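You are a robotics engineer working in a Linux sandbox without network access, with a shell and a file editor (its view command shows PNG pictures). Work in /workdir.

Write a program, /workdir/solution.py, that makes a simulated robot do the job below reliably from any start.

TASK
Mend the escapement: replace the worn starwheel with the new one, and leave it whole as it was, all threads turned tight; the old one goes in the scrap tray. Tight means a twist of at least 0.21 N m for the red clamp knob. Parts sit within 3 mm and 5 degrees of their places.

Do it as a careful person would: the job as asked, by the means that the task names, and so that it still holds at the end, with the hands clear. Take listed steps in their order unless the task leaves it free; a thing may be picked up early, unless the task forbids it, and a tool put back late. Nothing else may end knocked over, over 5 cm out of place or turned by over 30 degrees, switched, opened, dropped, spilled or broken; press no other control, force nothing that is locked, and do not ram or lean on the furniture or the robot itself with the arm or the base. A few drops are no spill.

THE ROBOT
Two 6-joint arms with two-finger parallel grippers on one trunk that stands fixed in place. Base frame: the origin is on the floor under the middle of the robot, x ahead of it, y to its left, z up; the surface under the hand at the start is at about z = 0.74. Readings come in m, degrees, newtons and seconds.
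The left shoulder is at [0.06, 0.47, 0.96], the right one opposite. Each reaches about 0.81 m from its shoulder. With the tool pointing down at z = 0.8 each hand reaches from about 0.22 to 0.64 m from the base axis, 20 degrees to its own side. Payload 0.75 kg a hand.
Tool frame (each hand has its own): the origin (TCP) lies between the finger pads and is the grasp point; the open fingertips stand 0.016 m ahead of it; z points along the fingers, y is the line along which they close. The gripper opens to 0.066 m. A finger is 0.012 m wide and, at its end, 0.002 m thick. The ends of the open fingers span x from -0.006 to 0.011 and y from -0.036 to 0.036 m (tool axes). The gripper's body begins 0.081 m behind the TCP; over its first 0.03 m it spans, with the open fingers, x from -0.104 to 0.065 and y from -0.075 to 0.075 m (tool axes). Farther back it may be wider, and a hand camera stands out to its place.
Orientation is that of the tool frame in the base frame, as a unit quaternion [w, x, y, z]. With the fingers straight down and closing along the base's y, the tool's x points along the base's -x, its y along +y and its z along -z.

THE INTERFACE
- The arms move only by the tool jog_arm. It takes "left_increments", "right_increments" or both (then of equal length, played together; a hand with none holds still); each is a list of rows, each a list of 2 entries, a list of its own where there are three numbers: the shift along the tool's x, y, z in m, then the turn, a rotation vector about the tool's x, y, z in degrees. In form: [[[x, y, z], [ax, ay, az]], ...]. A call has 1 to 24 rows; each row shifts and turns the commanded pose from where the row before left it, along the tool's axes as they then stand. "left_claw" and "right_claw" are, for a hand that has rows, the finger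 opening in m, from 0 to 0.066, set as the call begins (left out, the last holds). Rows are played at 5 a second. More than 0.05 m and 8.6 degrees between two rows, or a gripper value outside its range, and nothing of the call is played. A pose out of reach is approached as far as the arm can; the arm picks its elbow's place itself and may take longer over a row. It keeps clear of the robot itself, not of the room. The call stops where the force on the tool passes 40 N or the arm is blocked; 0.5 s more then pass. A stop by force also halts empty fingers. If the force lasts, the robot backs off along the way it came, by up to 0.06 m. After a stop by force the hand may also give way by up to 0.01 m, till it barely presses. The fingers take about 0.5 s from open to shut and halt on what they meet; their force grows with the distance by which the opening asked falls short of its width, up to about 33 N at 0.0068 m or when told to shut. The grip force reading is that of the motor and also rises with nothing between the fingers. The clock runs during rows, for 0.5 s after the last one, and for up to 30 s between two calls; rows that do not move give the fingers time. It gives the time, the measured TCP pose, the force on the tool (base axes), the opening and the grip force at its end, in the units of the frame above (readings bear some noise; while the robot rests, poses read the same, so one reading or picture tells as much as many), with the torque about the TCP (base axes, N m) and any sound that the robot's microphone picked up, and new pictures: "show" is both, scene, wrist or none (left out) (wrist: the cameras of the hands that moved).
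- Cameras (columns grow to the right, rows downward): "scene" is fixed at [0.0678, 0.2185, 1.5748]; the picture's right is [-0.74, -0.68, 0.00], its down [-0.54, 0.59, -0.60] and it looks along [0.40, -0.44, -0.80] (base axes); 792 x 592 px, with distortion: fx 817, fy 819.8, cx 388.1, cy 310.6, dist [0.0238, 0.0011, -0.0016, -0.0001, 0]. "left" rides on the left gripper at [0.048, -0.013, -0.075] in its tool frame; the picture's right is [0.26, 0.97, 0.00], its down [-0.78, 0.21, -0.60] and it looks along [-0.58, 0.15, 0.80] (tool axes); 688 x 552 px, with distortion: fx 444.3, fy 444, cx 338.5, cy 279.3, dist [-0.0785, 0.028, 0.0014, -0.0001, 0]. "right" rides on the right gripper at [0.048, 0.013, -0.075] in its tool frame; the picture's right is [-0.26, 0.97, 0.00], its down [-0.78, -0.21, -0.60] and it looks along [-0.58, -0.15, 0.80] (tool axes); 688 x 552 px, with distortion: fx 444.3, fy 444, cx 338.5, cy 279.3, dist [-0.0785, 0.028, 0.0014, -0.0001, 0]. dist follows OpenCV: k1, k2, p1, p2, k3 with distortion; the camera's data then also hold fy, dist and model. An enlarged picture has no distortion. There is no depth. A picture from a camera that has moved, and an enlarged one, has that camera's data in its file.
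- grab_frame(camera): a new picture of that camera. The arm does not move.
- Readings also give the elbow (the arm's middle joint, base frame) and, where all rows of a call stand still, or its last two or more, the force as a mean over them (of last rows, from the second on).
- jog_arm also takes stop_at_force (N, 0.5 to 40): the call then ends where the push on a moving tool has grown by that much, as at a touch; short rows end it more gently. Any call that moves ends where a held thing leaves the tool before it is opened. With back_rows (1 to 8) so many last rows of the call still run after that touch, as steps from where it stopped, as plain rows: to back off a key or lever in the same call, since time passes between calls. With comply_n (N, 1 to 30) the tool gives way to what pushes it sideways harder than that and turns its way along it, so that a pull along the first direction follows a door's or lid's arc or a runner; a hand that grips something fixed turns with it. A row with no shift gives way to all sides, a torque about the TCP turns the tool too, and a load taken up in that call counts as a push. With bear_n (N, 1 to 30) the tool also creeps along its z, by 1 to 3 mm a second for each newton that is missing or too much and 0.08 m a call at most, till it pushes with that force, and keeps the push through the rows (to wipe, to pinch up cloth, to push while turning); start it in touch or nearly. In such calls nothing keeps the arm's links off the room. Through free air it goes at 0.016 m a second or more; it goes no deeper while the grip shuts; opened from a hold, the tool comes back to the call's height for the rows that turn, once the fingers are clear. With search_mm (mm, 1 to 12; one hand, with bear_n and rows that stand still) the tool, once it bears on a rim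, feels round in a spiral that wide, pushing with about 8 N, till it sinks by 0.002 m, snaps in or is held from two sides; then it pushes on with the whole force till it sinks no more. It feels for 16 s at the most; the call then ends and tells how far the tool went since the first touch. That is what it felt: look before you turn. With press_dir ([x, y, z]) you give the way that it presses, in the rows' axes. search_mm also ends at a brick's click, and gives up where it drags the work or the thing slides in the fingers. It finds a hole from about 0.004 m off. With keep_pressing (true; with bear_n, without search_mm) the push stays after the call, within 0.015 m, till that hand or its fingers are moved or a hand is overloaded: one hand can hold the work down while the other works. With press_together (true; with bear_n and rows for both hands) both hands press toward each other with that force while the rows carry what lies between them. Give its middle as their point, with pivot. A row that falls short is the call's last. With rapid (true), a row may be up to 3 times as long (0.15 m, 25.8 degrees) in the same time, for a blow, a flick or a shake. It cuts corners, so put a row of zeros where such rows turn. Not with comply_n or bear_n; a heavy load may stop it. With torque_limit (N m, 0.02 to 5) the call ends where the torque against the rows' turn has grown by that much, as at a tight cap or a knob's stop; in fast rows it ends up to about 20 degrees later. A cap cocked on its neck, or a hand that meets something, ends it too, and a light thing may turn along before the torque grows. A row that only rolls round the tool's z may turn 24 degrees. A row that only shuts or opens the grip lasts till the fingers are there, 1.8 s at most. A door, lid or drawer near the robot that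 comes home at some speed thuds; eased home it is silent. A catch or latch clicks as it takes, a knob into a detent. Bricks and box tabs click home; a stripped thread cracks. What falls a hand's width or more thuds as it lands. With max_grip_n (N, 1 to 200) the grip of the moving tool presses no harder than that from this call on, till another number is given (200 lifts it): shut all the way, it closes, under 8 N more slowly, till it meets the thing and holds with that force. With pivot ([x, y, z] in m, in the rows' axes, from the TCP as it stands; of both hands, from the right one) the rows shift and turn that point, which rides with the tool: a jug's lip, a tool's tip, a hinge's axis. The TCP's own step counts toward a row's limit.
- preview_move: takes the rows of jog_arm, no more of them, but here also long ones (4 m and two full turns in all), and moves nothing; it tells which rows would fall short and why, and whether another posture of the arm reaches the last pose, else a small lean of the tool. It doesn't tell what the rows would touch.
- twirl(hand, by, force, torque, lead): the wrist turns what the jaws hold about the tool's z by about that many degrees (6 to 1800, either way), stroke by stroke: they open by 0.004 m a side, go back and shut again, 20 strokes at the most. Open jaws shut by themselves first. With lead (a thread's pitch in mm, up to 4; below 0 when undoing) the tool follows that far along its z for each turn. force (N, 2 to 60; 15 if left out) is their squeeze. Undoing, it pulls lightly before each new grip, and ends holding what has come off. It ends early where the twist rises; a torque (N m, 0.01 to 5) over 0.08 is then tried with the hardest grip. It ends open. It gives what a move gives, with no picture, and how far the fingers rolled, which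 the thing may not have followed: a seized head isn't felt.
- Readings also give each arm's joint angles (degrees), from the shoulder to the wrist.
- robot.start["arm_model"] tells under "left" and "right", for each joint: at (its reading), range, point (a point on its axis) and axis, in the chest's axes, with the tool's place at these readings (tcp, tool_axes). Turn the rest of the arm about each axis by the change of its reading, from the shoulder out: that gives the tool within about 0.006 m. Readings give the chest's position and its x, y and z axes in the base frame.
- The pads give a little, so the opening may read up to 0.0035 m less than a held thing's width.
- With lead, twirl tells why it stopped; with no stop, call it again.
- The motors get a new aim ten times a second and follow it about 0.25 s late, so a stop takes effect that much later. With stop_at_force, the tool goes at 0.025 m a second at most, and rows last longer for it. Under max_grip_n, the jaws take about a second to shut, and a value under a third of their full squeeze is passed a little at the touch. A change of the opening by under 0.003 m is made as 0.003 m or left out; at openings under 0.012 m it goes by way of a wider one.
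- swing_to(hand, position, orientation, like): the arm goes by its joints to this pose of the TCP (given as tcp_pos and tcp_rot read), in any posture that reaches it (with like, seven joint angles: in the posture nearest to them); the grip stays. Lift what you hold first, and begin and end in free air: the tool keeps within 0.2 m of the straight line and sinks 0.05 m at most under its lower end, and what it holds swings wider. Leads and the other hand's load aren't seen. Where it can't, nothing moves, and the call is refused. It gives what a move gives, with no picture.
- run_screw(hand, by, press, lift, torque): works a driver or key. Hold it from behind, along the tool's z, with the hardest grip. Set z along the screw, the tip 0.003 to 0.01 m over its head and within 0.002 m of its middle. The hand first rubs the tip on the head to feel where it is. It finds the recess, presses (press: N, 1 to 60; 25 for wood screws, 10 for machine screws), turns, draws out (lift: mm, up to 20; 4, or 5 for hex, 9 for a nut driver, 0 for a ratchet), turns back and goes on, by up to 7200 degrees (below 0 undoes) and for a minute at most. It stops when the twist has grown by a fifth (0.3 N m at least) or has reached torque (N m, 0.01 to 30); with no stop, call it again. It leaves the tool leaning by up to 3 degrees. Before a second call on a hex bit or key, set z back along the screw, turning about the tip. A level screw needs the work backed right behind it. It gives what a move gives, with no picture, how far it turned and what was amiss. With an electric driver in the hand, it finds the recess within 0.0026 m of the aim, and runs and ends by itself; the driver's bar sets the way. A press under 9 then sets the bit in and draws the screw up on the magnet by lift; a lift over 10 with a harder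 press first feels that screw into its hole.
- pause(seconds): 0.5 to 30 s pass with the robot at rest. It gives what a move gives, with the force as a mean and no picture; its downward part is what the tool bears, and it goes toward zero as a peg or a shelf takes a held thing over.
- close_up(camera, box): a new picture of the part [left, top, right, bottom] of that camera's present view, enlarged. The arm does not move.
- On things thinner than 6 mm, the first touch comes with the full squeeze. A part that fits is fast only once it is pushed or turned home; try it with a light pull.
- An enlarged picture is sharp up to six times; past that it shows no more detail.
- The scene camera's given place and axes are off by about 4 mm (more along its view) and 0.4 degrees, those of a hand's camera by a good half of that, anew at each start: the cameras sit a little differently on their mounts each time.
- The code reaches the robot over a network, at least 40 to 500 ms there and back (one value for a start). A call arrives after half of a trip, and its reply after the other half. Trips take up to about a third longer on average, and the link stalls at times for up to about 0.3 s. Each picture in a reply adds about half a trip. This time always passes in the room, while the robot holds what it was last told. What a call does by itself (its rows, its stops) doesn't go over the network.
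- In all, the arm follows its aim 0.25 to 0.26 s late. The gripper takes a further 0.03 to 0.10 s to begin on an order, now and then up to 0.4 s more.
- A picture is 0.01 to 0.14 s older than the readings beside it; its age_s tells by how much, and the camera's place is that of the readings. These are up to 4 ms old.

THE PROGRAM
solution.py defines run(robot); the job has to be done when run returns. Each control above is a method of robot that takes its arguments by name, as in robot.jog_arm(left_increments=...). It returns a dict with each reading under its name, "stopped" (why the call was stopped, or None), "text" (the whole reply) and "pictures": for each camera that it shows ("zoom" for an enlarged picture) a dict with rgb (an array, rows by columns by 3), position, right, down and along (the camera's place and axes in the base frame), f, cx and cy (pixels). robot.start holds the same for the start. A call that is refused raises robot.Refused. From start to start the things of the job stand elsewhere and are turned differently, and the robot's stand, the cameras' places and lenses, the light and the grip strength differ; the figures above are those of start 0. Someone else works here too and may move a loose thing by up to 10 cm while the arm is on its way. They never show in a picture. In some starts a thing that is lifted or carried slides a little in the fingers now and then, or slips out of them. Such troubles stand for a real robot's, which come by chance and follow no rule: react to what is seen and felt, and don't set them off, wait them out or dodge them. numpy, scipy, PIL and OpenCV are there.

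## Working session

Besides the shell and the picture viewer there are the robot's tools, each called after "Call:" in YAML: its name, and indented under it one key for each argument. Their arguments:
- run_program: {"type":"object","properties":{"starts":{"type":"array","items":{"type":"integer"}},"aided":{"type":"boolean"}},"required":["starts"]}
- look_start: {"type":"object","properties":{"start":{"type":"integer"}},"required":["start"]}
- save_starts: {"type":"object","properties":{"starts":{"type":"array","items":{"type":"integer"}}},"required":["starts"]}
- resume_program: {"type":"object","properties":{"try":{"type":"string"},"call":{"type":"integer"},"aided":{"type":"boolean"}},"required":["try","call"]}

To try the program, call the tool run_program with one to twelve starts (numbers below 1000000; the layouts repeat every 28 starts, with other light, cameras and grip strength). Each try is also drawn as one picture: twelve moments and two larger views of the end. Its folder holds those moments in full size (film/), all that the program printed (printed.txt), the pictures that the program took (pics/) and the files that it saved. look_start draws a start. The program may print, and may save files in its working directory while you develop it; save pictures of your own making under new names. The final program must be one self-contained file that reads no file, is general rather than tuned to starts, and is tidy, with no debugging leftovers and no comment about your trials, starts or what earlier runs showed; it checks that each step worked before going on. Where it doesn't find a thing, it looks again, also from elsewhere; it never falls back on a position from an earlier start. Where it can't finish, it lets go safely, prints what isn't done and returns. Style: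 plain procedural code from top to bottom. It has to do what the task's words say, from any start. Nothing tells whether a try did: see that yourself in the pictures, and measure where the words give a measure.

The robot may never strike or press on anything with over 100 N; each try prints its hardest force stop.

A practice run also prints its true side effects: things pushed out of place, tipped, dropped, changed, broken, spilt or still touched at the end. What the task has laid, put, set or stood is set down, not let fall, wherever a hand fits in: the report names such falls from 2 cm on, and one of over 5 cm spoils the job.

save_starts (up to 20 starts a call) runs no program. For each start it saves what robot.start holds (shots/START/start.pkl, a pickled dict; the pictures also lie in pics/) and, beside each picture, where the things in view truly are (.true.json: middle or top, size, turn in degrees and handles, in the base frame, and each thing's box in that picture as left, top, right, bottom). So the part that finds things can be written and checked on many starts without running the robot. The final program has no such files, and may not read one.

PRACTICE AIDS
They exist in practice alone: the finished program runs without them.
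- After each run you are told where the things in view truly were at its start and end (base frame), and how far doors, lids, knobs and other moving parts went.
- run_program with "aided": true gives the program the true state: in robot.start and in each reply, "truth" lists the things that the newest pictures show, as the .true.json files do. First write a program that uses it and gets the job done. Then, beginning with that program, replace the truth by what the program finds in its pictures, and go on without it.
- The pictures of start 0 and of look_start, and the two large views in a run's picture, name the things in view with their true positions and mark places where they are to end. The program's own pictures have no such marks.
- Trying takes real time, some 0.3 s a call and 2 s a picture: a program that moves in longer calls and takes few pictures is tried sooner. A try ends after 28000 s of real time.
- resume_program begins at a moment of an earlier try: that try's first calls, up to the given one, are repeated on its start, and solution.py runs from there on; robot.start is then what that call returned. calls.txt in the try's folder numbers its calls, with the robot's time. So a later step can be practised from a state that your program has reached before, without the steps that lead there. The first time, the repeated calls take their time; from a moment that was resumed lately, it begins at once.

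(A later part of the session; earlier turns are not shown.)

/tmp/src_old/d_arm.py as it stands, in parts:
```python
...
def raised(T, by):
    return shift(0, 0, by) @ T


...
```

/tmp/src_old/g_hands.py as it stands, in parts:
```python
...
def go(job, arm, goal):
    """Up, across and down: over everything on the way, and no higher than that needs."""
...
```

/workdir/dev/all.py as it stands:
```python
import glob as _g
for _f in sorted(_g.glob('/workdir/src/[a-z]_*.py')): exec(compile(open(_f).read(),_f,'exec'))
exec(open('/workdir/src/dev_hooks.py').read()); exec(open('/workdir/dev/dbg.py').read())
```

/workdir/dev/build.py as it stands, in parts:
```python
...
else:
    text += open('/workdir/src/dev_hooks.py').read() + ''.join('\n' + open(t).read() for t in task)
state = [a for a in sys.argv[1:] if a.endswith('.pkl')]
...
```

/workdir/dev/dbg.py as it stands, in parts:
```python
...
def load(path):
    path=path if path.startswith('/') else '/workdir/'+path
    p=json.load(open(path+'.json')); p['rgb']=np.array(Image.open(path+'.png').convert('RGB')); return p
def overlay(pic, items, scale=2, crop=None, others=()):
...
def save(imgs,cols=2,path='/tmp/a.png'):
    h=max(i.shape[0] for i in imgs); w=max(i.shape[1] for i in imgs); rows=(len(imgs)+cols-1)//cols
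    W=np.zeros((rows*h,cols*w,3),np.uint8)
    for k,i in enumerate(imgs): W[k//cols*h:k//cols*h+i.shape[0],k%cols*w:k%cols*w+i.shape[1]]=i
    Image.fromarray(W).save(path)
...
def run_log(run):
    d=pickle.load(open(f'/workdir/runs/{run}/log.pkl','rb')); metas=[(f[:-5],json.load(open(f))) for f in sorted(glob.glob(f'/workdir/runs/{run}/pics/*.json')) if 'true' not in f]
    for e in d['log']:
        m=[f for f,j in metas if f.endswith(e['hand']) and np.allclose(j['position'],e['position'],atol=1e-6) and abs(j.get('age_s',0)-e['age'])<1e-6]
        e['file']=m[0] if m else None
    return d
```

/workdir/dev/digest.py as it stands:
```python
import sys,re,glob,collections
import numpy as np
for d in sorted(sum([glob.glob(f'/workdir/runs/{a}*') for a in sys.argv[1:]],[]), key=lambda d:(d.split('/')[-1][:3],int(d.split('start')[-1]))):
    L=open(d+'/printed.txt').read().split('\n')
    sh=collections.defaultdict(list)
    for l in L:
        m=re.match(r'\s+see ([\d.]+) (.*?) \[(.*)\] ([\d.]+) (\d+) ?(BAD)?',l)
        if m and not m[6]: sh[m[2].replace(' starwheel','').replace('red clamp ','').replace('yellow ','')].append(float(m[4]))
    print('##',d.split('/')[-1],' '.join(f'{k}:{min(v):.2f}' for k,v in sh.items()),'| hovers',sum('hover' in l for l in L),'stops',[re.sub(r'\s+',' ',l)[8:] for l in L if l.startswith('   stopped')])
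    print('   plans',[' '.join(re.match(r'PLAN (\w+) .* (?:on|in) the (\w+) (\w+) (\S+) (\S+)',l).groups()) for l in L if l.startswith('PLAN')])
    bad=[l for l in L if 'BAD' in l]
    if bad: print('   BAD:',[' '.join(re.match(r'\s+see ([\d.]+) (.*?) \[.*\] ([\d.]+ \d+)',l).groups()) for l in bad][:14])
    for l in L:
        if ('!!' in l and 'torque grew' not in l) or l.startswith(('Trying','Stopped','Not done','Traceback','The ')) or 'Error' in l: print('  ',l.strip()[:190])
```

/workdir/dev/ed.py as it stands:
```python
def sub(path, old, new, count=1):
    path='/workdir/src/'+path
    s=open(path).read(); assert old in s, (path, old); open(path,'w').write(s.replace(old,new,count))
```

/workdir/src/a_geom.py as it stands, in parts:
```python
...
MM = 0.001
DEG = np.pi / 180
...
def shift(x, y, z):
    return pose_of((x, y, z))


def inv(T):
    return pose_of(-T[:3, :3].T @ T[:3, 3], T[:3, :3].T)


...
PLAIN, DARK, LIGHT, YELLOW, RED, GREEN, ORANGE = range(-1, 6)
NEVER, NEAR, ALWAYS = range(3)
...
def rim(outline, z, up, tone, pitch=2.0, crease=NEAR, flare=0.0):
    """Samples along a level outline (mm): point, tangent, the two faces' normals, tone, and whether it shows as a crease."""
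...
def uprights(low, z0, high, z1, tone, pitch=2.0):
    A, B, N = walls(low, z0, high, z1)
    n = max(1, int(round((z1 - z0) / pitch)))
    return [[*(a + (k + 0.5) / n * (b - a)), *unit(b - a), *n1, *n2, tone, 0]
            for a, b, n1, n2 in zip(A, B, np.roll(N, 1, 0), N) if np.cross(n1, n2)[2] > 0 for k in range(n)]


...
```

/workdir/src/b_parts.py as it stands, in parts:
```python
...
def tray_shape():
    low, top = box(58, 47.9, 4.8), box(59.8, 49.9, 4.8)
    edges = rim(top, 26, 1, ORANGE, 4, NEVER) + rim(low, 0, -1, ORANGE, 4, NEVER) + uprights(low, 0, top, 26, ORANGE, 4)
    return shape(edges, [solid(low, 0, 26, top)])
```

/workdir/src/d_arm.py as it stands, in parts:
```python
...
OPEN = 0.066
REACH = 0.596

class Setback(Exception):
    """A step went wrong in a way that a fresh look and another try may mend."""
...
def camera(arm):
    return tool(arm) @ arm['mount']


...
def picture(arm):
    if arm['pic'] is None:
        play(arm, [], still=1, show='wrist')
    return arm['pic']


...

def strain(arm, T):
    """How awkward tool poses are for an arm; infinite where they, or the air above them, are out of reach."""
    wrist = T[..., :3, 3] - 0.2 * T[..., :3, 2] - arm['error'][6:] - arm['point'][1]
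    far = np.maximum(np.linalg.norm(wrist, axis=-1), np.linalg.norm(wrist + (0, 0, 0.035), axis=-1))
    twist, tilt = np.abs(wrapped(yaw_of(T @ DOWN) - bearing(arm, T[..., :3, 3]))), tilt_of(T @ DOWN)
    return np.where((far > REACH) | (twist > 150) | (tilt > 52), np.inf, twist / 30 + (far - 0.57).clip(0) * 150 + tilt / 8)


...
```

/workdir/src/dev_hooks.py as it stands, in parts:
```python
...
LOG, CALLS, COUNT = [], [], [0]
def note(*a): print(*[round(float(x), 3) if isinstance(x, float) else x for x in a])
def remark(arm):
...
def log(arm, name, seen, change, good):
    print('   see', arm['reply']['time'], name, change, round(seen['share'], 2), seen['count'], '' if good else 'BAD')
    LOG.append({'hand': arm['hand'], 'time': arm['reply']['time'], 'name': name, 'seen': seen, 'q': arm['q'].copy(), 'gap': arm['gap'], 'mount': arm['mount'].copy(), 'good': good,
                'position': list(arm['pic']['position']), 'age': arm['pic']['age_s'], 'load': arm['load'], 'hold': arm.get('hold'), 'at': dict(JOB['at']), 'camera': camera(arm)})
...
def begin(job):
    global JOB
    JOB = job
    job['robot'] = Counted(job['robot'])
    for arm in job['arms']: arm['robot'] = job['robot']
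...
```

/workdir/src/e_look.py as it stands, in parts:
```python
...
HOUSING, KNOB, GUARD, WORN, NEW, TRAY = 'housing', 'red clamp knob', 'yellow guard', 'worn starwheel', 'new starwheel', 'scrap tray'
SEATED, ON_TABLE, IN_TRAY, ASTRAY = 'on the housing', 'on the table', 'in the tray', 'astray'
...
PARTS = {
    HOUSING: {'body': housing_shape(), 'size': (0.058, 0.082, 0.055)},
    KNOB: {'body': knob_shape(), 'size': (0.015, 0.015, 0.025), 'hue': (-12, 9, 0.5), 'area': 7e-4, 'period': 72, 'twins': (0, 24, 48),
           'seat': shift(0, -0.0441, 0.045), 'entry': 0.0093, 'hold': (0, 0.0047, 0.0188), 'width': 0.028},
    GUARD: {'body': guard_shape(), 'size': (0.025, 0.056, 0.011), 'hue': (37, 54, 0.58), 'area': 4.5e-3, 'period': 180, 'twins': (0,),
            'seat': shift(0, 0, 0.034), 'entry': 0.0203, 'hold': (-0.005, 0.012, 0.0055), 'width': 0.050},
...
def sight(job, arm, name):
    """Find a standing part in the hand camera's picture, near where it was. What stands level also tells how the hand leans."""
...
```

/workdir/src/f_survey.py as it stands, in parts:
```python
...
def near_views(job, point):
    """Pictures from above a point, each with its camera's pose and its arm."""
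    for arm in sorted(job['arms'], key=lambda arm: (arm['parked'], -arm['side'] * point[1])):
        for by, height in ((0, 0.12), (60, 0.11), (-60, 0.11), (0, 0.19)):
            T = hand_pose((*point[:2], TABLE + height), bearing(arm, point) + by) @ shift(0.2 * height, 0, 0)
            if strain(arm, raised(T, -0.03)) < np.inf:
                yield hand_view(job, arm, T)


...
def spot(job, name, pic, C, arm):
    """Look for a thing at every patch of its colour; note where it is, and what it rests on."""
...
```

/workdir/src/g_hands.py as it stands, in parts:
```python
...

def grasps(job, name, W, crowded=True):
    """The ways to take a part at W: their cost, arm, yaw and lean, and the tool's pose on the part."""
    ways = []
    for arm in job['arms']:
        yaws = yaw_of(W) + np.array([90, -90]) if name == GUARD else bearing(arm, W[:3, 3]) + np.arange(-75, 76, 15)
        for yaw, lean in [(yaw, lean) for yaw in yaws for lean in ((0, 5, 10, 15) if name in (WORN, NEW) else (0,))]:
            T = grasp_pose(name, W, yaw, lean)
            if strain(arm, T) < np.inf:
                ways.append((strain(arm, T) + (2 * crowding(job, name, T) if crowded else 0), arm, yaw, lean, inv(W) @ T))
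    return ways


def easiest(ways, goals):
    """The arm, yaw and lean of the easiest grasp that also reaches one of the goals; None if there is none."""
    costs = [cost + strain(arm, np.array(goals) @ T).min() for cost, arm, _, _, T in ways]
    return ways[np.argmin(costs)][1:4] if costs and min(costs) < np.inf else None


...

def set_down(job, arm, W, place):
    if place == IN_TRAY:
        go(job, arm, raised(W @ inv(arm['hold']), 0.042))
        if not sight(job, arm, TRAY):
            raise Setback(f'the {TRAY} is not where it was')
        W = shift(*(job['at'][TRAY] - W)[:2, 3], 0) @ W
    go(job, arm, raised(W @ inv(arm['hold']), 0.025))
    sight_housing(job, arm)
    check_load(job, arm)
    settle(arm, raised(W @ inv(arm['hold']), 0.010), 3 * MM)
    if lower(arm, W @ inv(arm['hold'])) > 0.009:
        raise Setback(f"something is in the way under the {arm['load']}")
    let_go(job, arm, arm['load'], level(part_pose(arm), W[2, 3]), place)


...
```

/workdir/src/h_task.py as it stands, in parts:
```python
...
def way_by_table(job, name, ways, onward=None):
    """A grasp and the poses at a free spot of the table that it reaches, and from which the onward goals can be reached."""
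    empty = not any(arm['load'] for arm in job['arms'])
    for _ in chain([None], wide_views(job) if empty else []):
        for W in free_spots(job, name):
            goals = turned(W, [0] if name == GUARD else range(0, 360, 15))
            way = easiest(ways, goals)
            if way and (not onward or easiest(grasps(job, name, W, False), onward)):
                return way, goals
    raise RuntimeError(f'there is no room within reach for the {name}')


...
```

```bash
cd /workdir; grep -n "gripped\|lifted\|PLAN\|=====" runs/013_start6/printed.txt | cut -c1-220 | head -50; python - <<'E'
exec(open('/workdir/dev/all.py').read())
for r in ('013_start6','013_start5','013_start8','013_start13'):
    d=pickle.load(open(f'runs/{r}/log.pkl','rb'))
    print(r,[ (a['error'][:6]/DEG, a['error'][6:]/MM) for a in d['state']['arms']], d['state']['at']['housing'][:3,3]*1000)
    print({h:round(min(c['q'][2] for c in d['calls'] if c['hand']==h)/DEG,1) for h in ('left','right')})
E
```

```text
5:PLAN red clamp knob on the table right 49.093 0 [330.    10.   740.     0.     0.    -0.04]
22:   gripped t 34.9 tool [443.77 -27.11 808.06] J [48.6, 61.9, 0.0, 35.8, 1.3, 84.4, -0.6] F [-5.3, -4.0, 1.2] [0.06, -0.07, -0.03] gap 0.0266 33.4
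28:   gripped t 49.6 tool [443.97 -27.2  808.33] J [48.5, 62.3, 0.0, 34.9, 1.3, 84.8, 159.9] F [1.3, 2.1, 2.7] [-0.12, 0.01, 0.02] gap 0.0275 33.2
35:   gripped t 68.0 tool [444.23 -26.26 811.38] J [48.6, 62.2, 0.0, 34.5, 1.3, 85.0, 159.1] F [-1.4, -0.8, 1.0] [-0.13, -0.21, 0.0] gap 0.0268 33.0
40:   gripped t 82.8 tool [444.52 -26.41 811.06] J [48.5, 62.3, 0.0, 34.4, 1.4, 85.1, 159.6] F [1.2, 1.3, 2.1] [-0.05, 0.03, 0.0] gap 0.0271 33.2
47:   gripped t 101.1 tool [443.99 -26.68 809.99] J [48.6, 62.1, 0.0, 35.1, 1.3, 84.6, 159.5] F [1.5, 1.2, 0.0] [0.01, 0.0, -0.03] gap 0.0275 32.9
53:   gripped t 117.2 tool [444.4  -26.11 812.12] J [48.5, 62.6, 0.0, 33.7, 1.5, 85.7, 159.2] F [-2.6, -2.1, 2.5] [-0.04, -0.08, 0.0] gap 0.0266 32.7
62:   gripped t 139.7 tool [444.36 -25.11 815.49] J [48.6, 62.4, 0.0, 33.4, 1.4, 86.0, 159.2] F [-6.0, -8.2, -0.5] [0.24, 0.07, -0.06] gap 0.0273 32.9
68:   gripped t 156.6 tool [444.31 -27.02 813.24] J [48.5, 62.0, 0.0, 34.6, 1.4, 85.4, 159.4] F [-1.0, -2.0, 1.7] [0.0, -0.03, -0.03] gap 0.0271 33.1
70:   lifted t 163.0 tool [443.9  -27.03 818.64] J [48.6, 61.7, 0.0, 34.2, 1.3, 86.1, -159.6] F [3.8, 4.1, -2.7] [0.05, -0.12, 0.01] gap 0.0271 32.9
71:   lifted t 164.3 tool [443.19 -27.96 824.4 ] J [48.6, 61.6, 0.0, 33.3, 1.3, 87.5, -159.6] F [1.9, 2.6, -1.8] [0.02, -0.1, 0.0] gap 0.0271 33.2
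74:===== red clamp knob held call 75 housing:444,18,740,-0 yellow:444,18,774,-0 worn:444,18,766,-0 new:281,78,740,64 scrap:522,-196,740,101
81:===== red clamp knob on the table call 84 housing:444,18,740,-0 yellow:444,18,774,-0 worn:444,18,766,-0 new:281,78,740,64 scrap:522,-196,740,101 red:331,11,740,15
85:PLAN yellow guard on the table left -90.042 0 [400.   160.   740.     0.     0.    89.96]
99:   gripped t 209.3 tool [444.08  21.72 791.28] J [50.3, 60.2, 0.0, 42.5, -1.0, 75.7, -39.2] F [-4.6, 5.1, 2.0] [-0.07, -0.16, -0.02] gap 0.0495 33.3
100:   lifted t 210.9 tool [444.24  21.93 798.63] J [50.3, 60.2, 0.0, 41.1, -1.1, 77.7, -39.0] F [-0.1, -1.4, -4.2] [-0.13, -0.07, 0.02] gap 0.0495 33.3
101:   lifted t 212.8 tool [444.19  22.02 819.05] J [50.3, 59.0, 0.0, 39.6, -1.1, 80.5, -38.9] F [0.6, 0.6, -4.4] [-0.11, -0.07, 0.02] gap 0.0495 32.9
104:===== yellow guard held call 100 housing:444,18,740,-0 worn:444,18,766,-0 new:281,78,740,64 scrap:522,-196,740,101 red:331,11,740,15
111:===== yellow guard on the table call 109 housing:444,18,740,-0 worn:444,18,766,-0 new:281,78,740,64 scrap:522,-196,740,101 red:331,11,740,15 yellow:399,160,740,90
115:PLAN worn starwheel in the tray right 51.756 10 [ 521.75 -195.69  744.      0.      0.    101.38]
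129:   gripped t 257.3 tool [445.45  18.87 789.92] J [51.2, 63.1, 0.0, 37.6, 1.3, 71.0, -0.9] F [4.8, 4.9, 5.1] [-0.27, 0.2, -0.02] gap 0.0209 33.0
130:   lifted t 258.6 tool [445.05  18.7  799.23] J [51.2, 62.3, 0.0, 37.4, 1.3, 72.0, -1.2] F [6.5, 7.5, -2.9] [0.0, -0.03, 0.04] gap 0.0209 32.6
131:   lifted t 260.4 tool [444.84  18.36 815.04] J [51.2, 61.2, 0.0, 36.3, 1.3, 74.2, -1.1] F [1.3, 0.6, -1.9] [0.09, -0.09, 0.01] gap 0.0209 33.1
134:===== worn starwheel held call 125 housing:444,18,740,-0 new:281,78,740,64 scrap:522,-196,740,101 red:331,11,740,15 yellow:399,160,740,90
137:===== setback call 129 housing:444,18,740,-0 new:281,78,740,64 scrap:522,-196,740,101 red:331,11,740,15 yellow:399,160,740,90
144:===== recovered call 139 housing:444,18,740,-0 new:281,78,740,64 scrap:522,-196,740,101 red:331,11,740,15 yellow:399,160,740,90 worn:323,-67,740,0
149:PLAN worn starwheel in the tray right 56.908 0 [ 521.75 -195.69  744.      0.      0.    101.38]
154:===== setback call 145 housing:444,18,740,-0 new:281,78,740,64 scrap:522,-196,740,101 red:331,11,740,15 yellow:399,160,740,90 worn:323,-67,740,0
158:===== recovered call 149 housing:444,18,740,-0 new:281,78,740,64 scrap:522,-196,740,101 red:331,11,740,15 yellow:399,160,740,90 worn:350,-143,740,4
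163:PLAN worn starwheel in the tray right 48.431 0 [ 521.75 -195.69  744.      0.      0.    101.38]
178:   gripped t 333.4 tool [ 352.18 -142.22  765.68] J [47.9, 35.7, 0.0, 96.7, 0.8, 49.8, -0.3] F [-2.4, -3.1, 0.8] [0.13, -0.07, -0.01] gap 0.0209 33.2
179:   lifted t 334.5 tool [ 352.5  -141.85  771.57] J [47.9, 35.2, 0.0, 96.4, 0.8, 51.0, -0.3] F [0.0, -0.2, -2.3] [0.11, -0.08, 0.03] gap 0.0209 32.9
180:   lifted t 335.8 tool [ 352.83 -141.96  778.61] J [47.9, 34.2, 0.0, 96.4, 0.8, 51.8, -0.3] F [1.9, 2.5, -2.3] [0.12, -0.08, 0.02] gap 0.0209 32.5
183:===== worn starwheel held call 165 housing:444,18,740,-0 new:281,78,740,64 scrap:522,-196,740,101 red:331,11,740,15 yellow:399,160,740,90
186:===== setback call 168 housing:444,18,740,-0 new:281,78,740,64 scrap:522,-196,740,101 red:331,11,740,15 yellow:399,160,740,90
193:===== recovered call 178 housing:444,18,740,-0 new:281,78,740,64 scrap:522,-196,740,101 red:331,11,740,15 yellow:399,160,740,90 worn:323,-69,740,15
198:PLAN worn starwheel in the tray right 56.781 0 [ 521.75 -195.69  744.      0.      0.    101.38]
212:   gripped t 384.8 tool [325.31 -65.79 766.7 ] J [56.0, 42.0, 0.0, 84.1, 1.5, 55.7, -1.0] F [-1.7, -3.0, 0.7] [-0.02, 0.04, -0.02] gap 0.0209 32.9
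213:   lifted t 385.8 tool [325.25 -66.2  769.56] J [56.0, 41.7, 0.0, 83.8, 1.4, 56.6, -0.9] F [2.3, 3.4, -2.2] [-0.05, 0.04, 0.0] gap 0.0209 33.1
214:   lifted t 387.2 tool [325.3  -65.97 776.82] J [56.0, 40.8, 0.0, 84.0, 1.5, 57.1, -1.3] F [2.7, 3.7, -2.7] [0.08, -0.07, -0.01] gap 0.0209 32.9
217:===== worn starwheel held call 194 housing:444,18,740,-0 new:281,78,740,64 scrap:522,-196,740,101 red:331,11,740,15 yellow:399,160,740,90
220:===== setback call 198 housing:444,18,740,-0 new:281,78,740,64 scrap:522,-196,740,101 red:331,11,740,15 yellow:399,160,740,90
227:===== recovered call 208 housing:444,18,740,-0 new:281,78,740,64 scrap:522,-196,740,101 red:331,11,740,15 yellow:399,160,740,90 worn:323,-68,740,16
232:PLAN worn starwheel in the tray right 56.881 0 [ 521.75 -195.69  744.      0.      0.    101.38]
249:   gripped t 444.5 tool [324.22 -67.45 766.36] J [56.0, 41.9, 0.0, 84.1, 1.4, 56.2, -1.4] F [1.7, 3.6, -0.2] [-0.14, 0.08, 0.03] gap 0.0209 33.2
250:   lifted t 445.6 tool [323.88 -67.75 769.82] J [56.0, 41.7, 0.0, 83.9, 1.4, 57.1, -1.4] F [-0.4, 0.5, -3.4] [0.09, -0.06, 0.02] gap 0.0209 32.4
251:   lifted t 446.9 tool [325.14 -66.33 778.44] J [56.0, 40.6, 0.0, 83.9, 1.4, 57.5, -1.4] F [2.1, 3.3, -3.0] [0.1, -0.04, 0.0] gap 0.0209 33.3
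254:===== worn starwheel held call 227 housing:444,18,740,-0 new:281,78,740,64 scrap:522,-196,740,101 red:331,11,740,15 yellow:399,160,740,90
263:===== worn starwheel in the tray call 239 housing:444,18,740,-0 new:281,78,740,64 scrap:520,-194,740,101 red:331,11,740,15 yellow:399,160,740,90 worn:523,-191,744,-3
267:PLAN new starwheel on the housing left -75.586 5 [444.33  17.53 766.     0.     0.    -0.04]
013_start6 [(array([-0.27, -0.07,  0.  ,  1.06,  1.7 , -0.8 ]), array([10.28, -1.27, -0.01])), (array([ 0.7 ,  1.13, -0.52, -1.3 , -2.29,  0.85]), array([-4.24, -6.39,  6.38]))] [444.33  17.53 740.  ]
{'left': 19.7, 'right': 17.1}
013_start5 [(array([-1.44, -0.04,  0.48,  3.25, -0.75, -1.12]), array([2.33, 4.64, 3.87])), (array([-0.68,  0.07, -0.46,  1.93, -0.12,  2.01]), array([ 4.27,  2.17, -0.25]))] [445.66  24.56 740.  ]
{'left': 72.4, 'right': 72.1}
013_start8 [(array([-0.83, -0.09,  0.4 ,  2.48, -0.75,  0.67]), array([-3.07,  8.26,  2.13])), (array([ 1.17, -0.19,  0.61, -1.12, -1.75, -2.12]), array([-4.1 ,  0.44,  5.69]))] [487.43 127.42 740.  ]
{'left': 35.9, 'right': 46.9}
013_start13 [(array([-0.15,  0.18, -0.03, -0.29, -1.68, -2.05]), array([-2.18, -3.41,  0.94])), (array([ 0.95,  0.22, -0.  , -5.32, -0.75, -1.61]), array([-8.13, -4.8 ,  0.19]))] [494.33 119.18 740.  ]
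{'left': 20.4, 'right': 29.9}
```

```bash
cd /workdir; ls runs/013_start7 | head -50; grep -n -B14 -A16 "left the tool" runs/013_start7/printed.txt | cut -c1-200; grep -n -B14 -A16 "left the tool" runs/013_start14/printed.txt | cut -c1-200
```

```text
calls.txt
film
film.png
log.pkl
pics
printed.txt
solution.py
state_108.pkl
state_125.pkl
state_137.pkl
state_154.pkl
state_175.pkl
state_177.pkl
state_195.pkl
state_196.pkl
state_201.pkl
state_218.pkl
state_242.pkl
state_244.pkl
state_261.pkl
state_275.pkl
state_338.pkl
state_71.pkl
state_80.pkl
state_98.pkl
219-   see 339.4 housing [ 0.73  0.31  0.69  0.12 -0.03 -0.09] 1.0 117 
220-   see 339.4 yellow guard [-0.08 -0.33  0.03  0.03  0.11 -0.05] 1.0 176 
221-      miss [-0.69 -0.97 -0.22] [-0.15  0.01  0.09]
222-      miss [-0.89 -0.12 -2.65] [-0.21  0.28  0.16]
223-      miss [-0.26  0.41  0.04] [ 0.37 -0.18  0.12]
224-   see 345.9 housing [ 0.37 -0.05  0.09  0.02 -0.02 -0.04] 1.0 67 
225-   see 345.9 yellow guard [-0.    0.04  0.09  0.07  0.16  0.08] 1.0 180 
226-   grasp miss [-0.04  0.36  0.13]
227-   gripped t 347.7 tool [271.2  -91.27 757.37] J [61.7, 35.2, 0.0, 100.3, -1.9, 43.5, -30.6] F [-0.8, -0.8, 3.8] [-0.23, -0.06, -0.02] gap 0.0496 32.9
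228-   lifted t 348.6 tool [270.97 -91.78 759.06] J [61.7, 35.0, 0.0, 100.3, -1.9, 43.8, -30.6] F [0.4, 1.8, -4.4] [0.12, -0.1, 0.02] gap 0.0496 33.1
229-   lifted t 349.8 tool [270.47 -92.5  765.92] J [61.7, 34.1, 0.0, 100.3, -1.9, 45.0, -30.6] F [0.8, 1.1, -4.5] [0.06, -0.06, 0.0] gap 0.0496 33.2
230-   see 350.7 housing [-0.21 -0.23 -0.49 -0.06  0.01  0.02] 1.0 66 
231-   see 350.7 held yellow guard [-0.05  0.09  0.05  0.1   0.46  0.21] 0.99 163 
232-===== yellow guard held call 195 housing:389,25,740,0 scrap:417,-191,740,156 red:279,21,740,15 worn:418,-190,744,-24 new:389,25,766,0
233:   !! 352.9 right stopped in row 3 (right hand): the held thing left the tool; the commanded pose is now the measured one []
234-Trying again: something slipped out of the right hand.
235-===== setback call 196 housing:389,25,740,0 scrap:417,-191,740,156 red:279,21,740,15 worn:418,-190,744,-24 new:389,25,766,0
236-   mount right [-1.91 -0.29 -2.01 -0.17 -0.22  0.06] 0.993 141
237-   see 360.4 housing [-1.99  0.04 -1.42  0.04  0.03  0.11] 0.92 379 
238-   spot yellow guard [274.81 -87.32 738.    -5.15  -1.95 175.98] 0.84 217
239-===== recovered call 201 housing:389,25,740,0 scrap:417,-191,740,156 red:279,21,740,15 worn:418,-190,744,-24 new:389,25,766,0 yellow:275,-87,738,-4
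240-   spot scrap tray [ 417.34 -188.07  743.73    0.09    0.95  155.83] 0.992 119
241-   spot red clamp knob [613.7   93.16 737.15  -0.09   0.32  19.79] 0.424 53
242-   spot red clamp knob [619.02 -92.73 734.89   0.9   -0.33  31.29] 0.421 56
243-   spot red clamp knob [671.98  -8.51 736.2    0.     0.25  28.42] 0.299 38
244-PLAN yellow guard on the housing right 86.022 0 [389.21  24.82 774.     0.     0.     0.36]
245-   mount right [-1.91 -0.28 -2.03 -0.17 -0.22  0.06] 0.972 138
246-   see 371.0 housing [ 1.97  1.41 -0.99  0.45 -0.39  0.27] 0.87 216 
247-   see 371.0 yellow guard [-2.78 -1.95  5.47 -2.04  3.47 -0.67] 1.0 162 
248-      miss [0.7  0.98 2.07] [0.06 0.18 0.19]
249-   see 374.2 housing [ 0.2   0.49  0.43  0.06 -0.05  0.12] 0.86 175 
133-   see 294.4 yellow guard [-0.07  0.02 -0.07 -0.01  0.02 -0.06] 0.97 152 
134-      miss [1.27 0.83 1.99] [ 0.19 -0.13  0.27]
135-      miss [1.27 1.33 2.  ] [ 0.14 -0.08  0.09]
136-      miss [-0.33  1.   -2.12] [0.11 0.15 0.  ]
137-      miss [-1.25 -1.62 -3.37] [-0.45  0.29 -0.25]
138-   see 303.8 housing [-0.21  0.21 -0.01  0.03 -0.1   0.01] 0.76 113 
139-   see 303.8 yellow guard [-0.05 -0.   -0.12  0.02  0.04  0.02] 0.97 141 
140-   grasp miss [-1.55 -1.45 -3.28]
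141-   gripped t 305.9 tool [387.32   7.97 794.59] J [55.3, 60.1, 0.0, 41.7, 2.5, 77.1, -35.1] F [1.8, 2.8, 5.0] [-0.21, 0.37, -0.01] gap 0.0496 33.1
142-   lifted t 307.4 tool [387.23   6.9  803.78] J [55.2, 59.2, 0.0, 41.7, 2.5, 78.1, -35.3] F [2.1, 2.1, -5.2] [0.07, -0.11, -0.09] gap 0.0496 32.9
143-   lifted t 309.1 tool [386.37   6.16 821.79] J [55.3, 58.2, 0.0, 40.2, 2.5, 81.0, -35.4] F [1.3, 0.6, -3.8] [0.05, -0.05, 0.04] gap 0.0496 33.1
144-   see 310.2 housing [-0.05 -0.18 -0.05 -0.03  0.01  0.01] 1.0 65 
145-   see 310.2 held yellow guard [-0.01  0.53  0.04 -0.01  0.14  0.24] 0.96 146 
146-===== yellow guard held call 146 housing:388,11,740,0 worn:388,11,766,0 new:304,88,740,54 scrap:524,-164,740,108 red:282,13,740,-90
147:   !! 314.5 right stopped in row 6 (right hand): the held thing left the tool; the commanded pose is now the measured one []
148-Trying again: something slipped out of the right hand.
149-===== setback call 148 housing:388,11,740,0 worn:388,11,766,0 new:304,88,740,54 scrap:524,-164,740,108 red:282,13,740,-90
150-   mount right [ 3.87 -0.23 -3.15 -0.05 -0.02  0.02] 0.986 136
151-   see 322.9 housing [ 1.47 -2.09 -1.83  0.08 -0.04 -0.13] 0.94 347 
152-   spot yellow guard [314.   -55.15 740.82   2.45 -16.41   2.83] 0.762 212
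153-===== recovered call 153 housing:388,11,740,0 worn:388,11,766,0 new:304,88,740,54 scrap:524,-164,740,108 red:282,13,740,-90 yellow:314,-55,741,3
154-   spot new starwheel [303.58  87.88 739.9   -0.23  -0.01  53.64] 0.815 177
155-   spot scrap tray [ 523.93 -164.17  740.36    0.22    0.22  107.74] 0.842 101
156-   spot red clamp knob [283.72  13.88 738.02  -0.     0.39  40.19] 0.76 95
157-   spot red clamp knob [698.95  20.75 738.41   0.21  -0.01  39.07] 0.481 62
158-PLAN yellow guard on the table right 92.55 0 [270.   -90.   740.     0.     0.     0.18]
159-   mount right [ 3.88 -0.23 -3.13 -0.05 -0.02  0.02] 0.993 137
160-   see 334.9 housing [-0.44  0.22  0.29  0.23 -0.13  0.  ] 0.93 283 
161-   see 334.9 yellow guard [-1.79 -1.46  4.97 -2.39  6.48 -0.37] 1.0 137 
162-      miss [-2.07  1.89  1.36] [ 0.21 -0.02  0.66]
163-      miss [-0.03 -1.01  0.09] [-0.19  0.13  0.07]
```

```bash
cd /workdir; cat > /tmp/t.py <<'E'
exec(open('/workdir/dev/all.py').read())
ims=[]
for run,ts in (('013_start6',(267.7,341.6,394.8)),('013_start10',(238.1,)),('013_start13',(298.4,)),('013_start14',(422.7,))):
    d=run_log(run)
    for e in d['log']:
        if e['name']==TRAY and round(e['time'],1) in ts:
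            pic=load(e['file']); ims.append(overlay(pic,[(PARTS[TRAY]['body'],e['seen']['pose'])],1)[::,::])
save([cv2.resize(i,None,fx=.75,fy=.75,interpolation=cv2.INTER_AREA) for i in ims],3)
E
python /tmp/t.py
```

```text
(no output)
```

View /tmp/a.png

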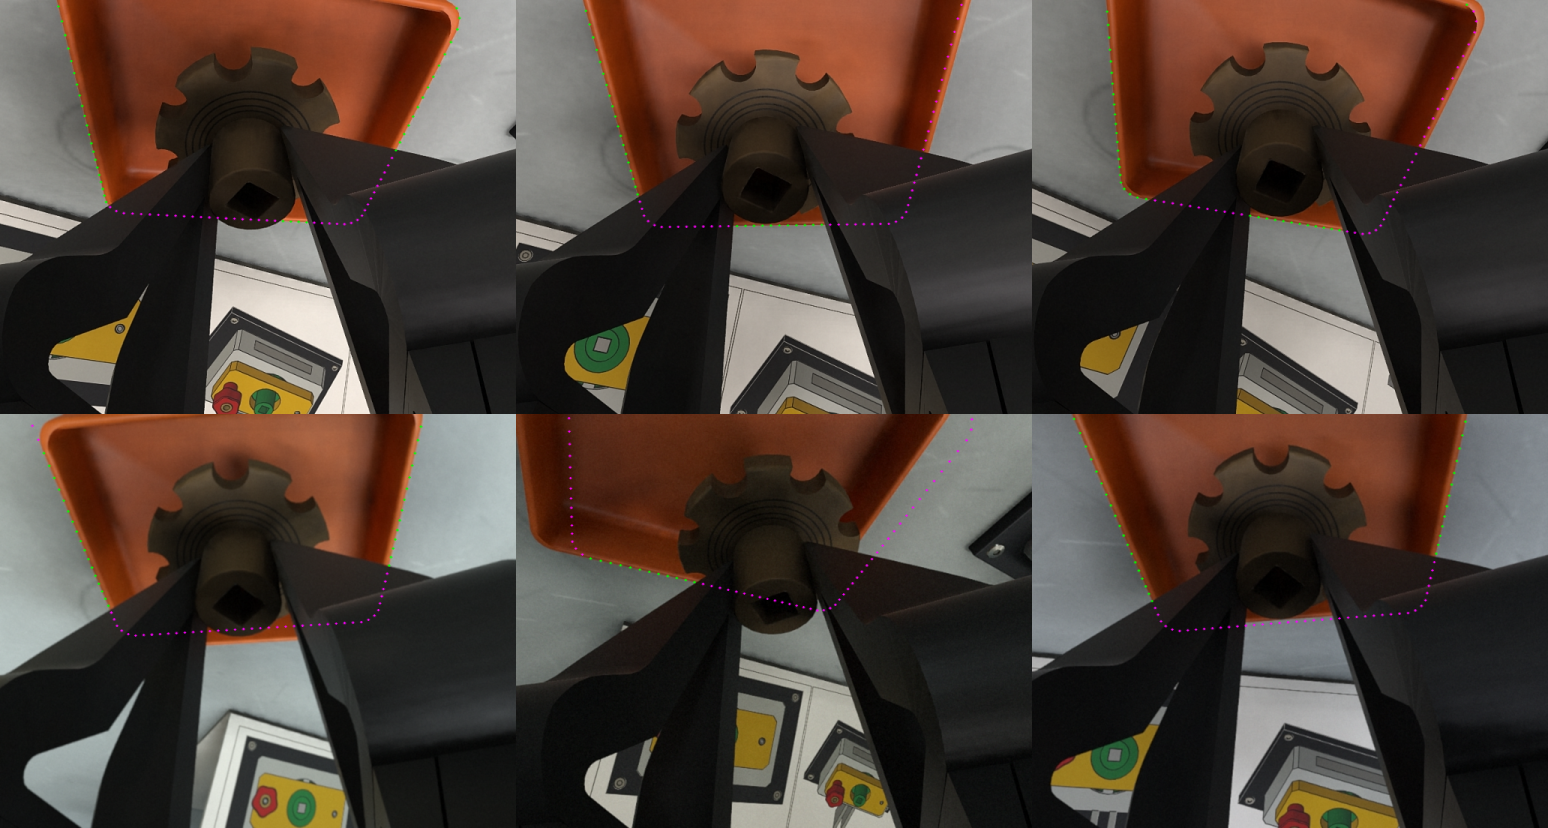

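```bash
cd /workdir; cat > /tmp/e.py <<'E'
exec(open('/workdir/dev/ed.py').read())
sub('dev_hooks.py',"def note(*a):","""import builtins
NOTES = open('notes.txt', 'w') if __name__ != '__main__' else open('/tmp/notes.txt', 'w')
def jot(*a): builtins.print(*a, file=NOTES, flush=True)
def print(*a): jot(*a); builtins.print(*a)
def note(*a):""")
s=open('/workdir/src/dev_hooks.py').read()
a,b=s.split('def note(*a):')
open('/workdir/src/dev_hooks.py','w').write(a+'def note(*a):'+b.replace('print(','jot('))
sub('b_parts.py',"rim(top, 26, 1, ORANGE, 4, NEVER) + rim(low, 0, -1, ORANGE, 4, NEVER) + uprights(low, 0, top, 26, ORANGE, 4)","rim(top, 26, 1, ORANGE, 2.5, NEVER) + rim(low, 0, -1, ORANGE, 2.5, NEVER) + uprights(low, 0, top, 26, ORANGE, 2.5)")
sub('d_arm.py',"REACH = 0.596","REACH = 0.61")
sub('g_hands.py',"""def set_down(job, arm, W, place):
    if place == IN_TRAY:
        go(job, arm, raised(W @ inv(arm['hold']), 0.042))
        if not sight(job, arm, TRAY):
            raise Setback(f'the {TRAY} is not where it was')
        W = shift(*(job['at'][TRAY] - W)[:2, 3], 0) @ W
""","""def over_tray(job, arm, W):
    \"\"\"Look at the tray before going into it; gives W moved to its middle.\"\"\"
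    for height in (0.05, 0.09, 0.09):
        go(job, arm, raised(W @ inv(arm['hold']), height) @ shift(0.3 * height, 0, 0))
        seen = sight(job, arm, TRAY)
        if not seen:
            spot(job, TRAY, picture(arm), camera(arm), arm)
        W = shift(*(job['at'][TRAY] - W)[:2, 3], 0) @ W
        if seen:
            return W
    raise Setback(f'the {TRAY} is not where it was')


def set_down(job, arm, W, place):
    if place == IN_TRAY:
        W = over_tray(job, arm, W)
""")
E
python /tmp/e.py; sed -i "s#open(d+'/printed.txt').read()#(open(d+'/notes.txt').read() if glob.glob(d+'/notes.txt') else open(d+'/printed.txt').read())#" dev/digest.py; sed -i 's/^exec(open(.\/workdir\/src\/dev_hooks.py.).read()); /exec(open("\/workdir\/src\/dev_hooks.py").read()); print=builtins.print; /' dev/all.py; cat dev/all.py; head -20 src/dev_hooks.py | cut -c1-150; python dev/build.py
```

```text
import glob as _g
for _f in sorted(_g.glob('/workdir/src/[a-z]_*.py')): exec(compile(open(_f).read(),_f,'exec'))
exec(open("/workdir/src/dev_hooks.py").read()); print=builtins.print; exec(open('/workdir/dev/dbg.py').read())

import pickle
np.set_printoptions(precision=2, suppress=True, linewidth=200, legacy='1.25')
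LOG, CALLS, COUNT = [], [], [0]
import builtins
NOTES = open('notes.txt', 'w') if __name__ != '__main__' else open('/tmp/notes.txt', 'w')
def jot(*a): builtins.print(*a, file=NOTES, flush=True)
def print(*a): jot(*a); builtins.print(*a)
def note(*a): jot(*[round(float(x), 3) if isinstance(x, float) else x for x in a])
def remark(arm):
    r = arm['reply']; h = arm['hand']
    CALLS.append({'hand': h, 'time': r['time'], 'q': arm['q'].copy(), 'aim': arm.get('dev_aim'), 'force': r[h + '_force'], 'torque': r[h + '_wrist_tor
    extra = [l for l in r['text'].split('\n') if l and not l.startswith(('left', 'right', 'chest', 'time', 'picture', 'Picture', 'stopped', 'truth'))]
    if extra or r['stopped']: jot('   !!', r['time'], h, r['stopped'], extra)
def tw(T):
    v = to_twist(T); return np.round(np.r_[v[:3] * 1000, np.degrees(v[3:])], 2)
def say(arm, tag):
    r = arm['reply']; h = arm['hand']
    jot(tag, 't', r['time'], 'tool', tool(arm)[:3, 3] * 1000, 'J', r[h + '_joint angles'], 'F', r[h + '_force'], r[h + '_wrist_torque'], 'gap', r[h + 
def log(arm, name, seen, change, good):
1345 lines
```

```bash
cd /workdir; cat > /tmp/e.py <<'E'
exec(open('/workdir/dev/ed.py').read())
sub('dev_hooks.py',"NOTES = open('notes.txt', 'w') if __name__ != '__main__' else open('/tmp/notes.txt', 'w')\n","NOTES = None\n")
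sub('dev_hooks.py',"    global JOB\n","    global JOB, NOTES\n    NOTES = open('notes.txt', 'w')\n")
sub('d_arm.py',"REACH = 0.61","REACH, EASY_REACH = 0.61, 0.585")
sub('d_arm.py',"def strain(arm, T):","def strain(arm, T, reach=REACH):")
sub('d_arm.py',"(far > REACH)","(far > reach)")
sub('g_hands.py',"def grasps(job, name, W, crowded=True):","def grasps(job, name, W, crowded=True, reach=REACH):")
sub('g_hands.py',"            if strain(arm, T) < np.inf:\n                ways","            if strain(arm, T, reach) < np.inf:\n                ways")
sub('g_hands.py',"def easiest(ways, goals):","def easiest(ways, goals, reach=REACH):")
sub('g_hands.py',"strain(arm, np.array(goals) @ T).min()","strain(arm, np.array(goals) @ T, reach).min()")
sub('h_task.py',"way = easiest(ways, goals)\n            if way and (not onward or easiest(grasps(job, name, W, False), onward)):","way = easiest(ways, goals, EASY_REACH)\n            if way and (not onward or easiest(grasps(job, name, W, False, EASY_REACH), onward)):")
sub('f_survey.py',"strain(arm, raised(T, -0.03)) < np.inf","strain(arm, raised(T, -0.03), 0.6) < np.inf")
E
python /tmp/e.py; python dev/build.py
```

```text
1346 lines
```

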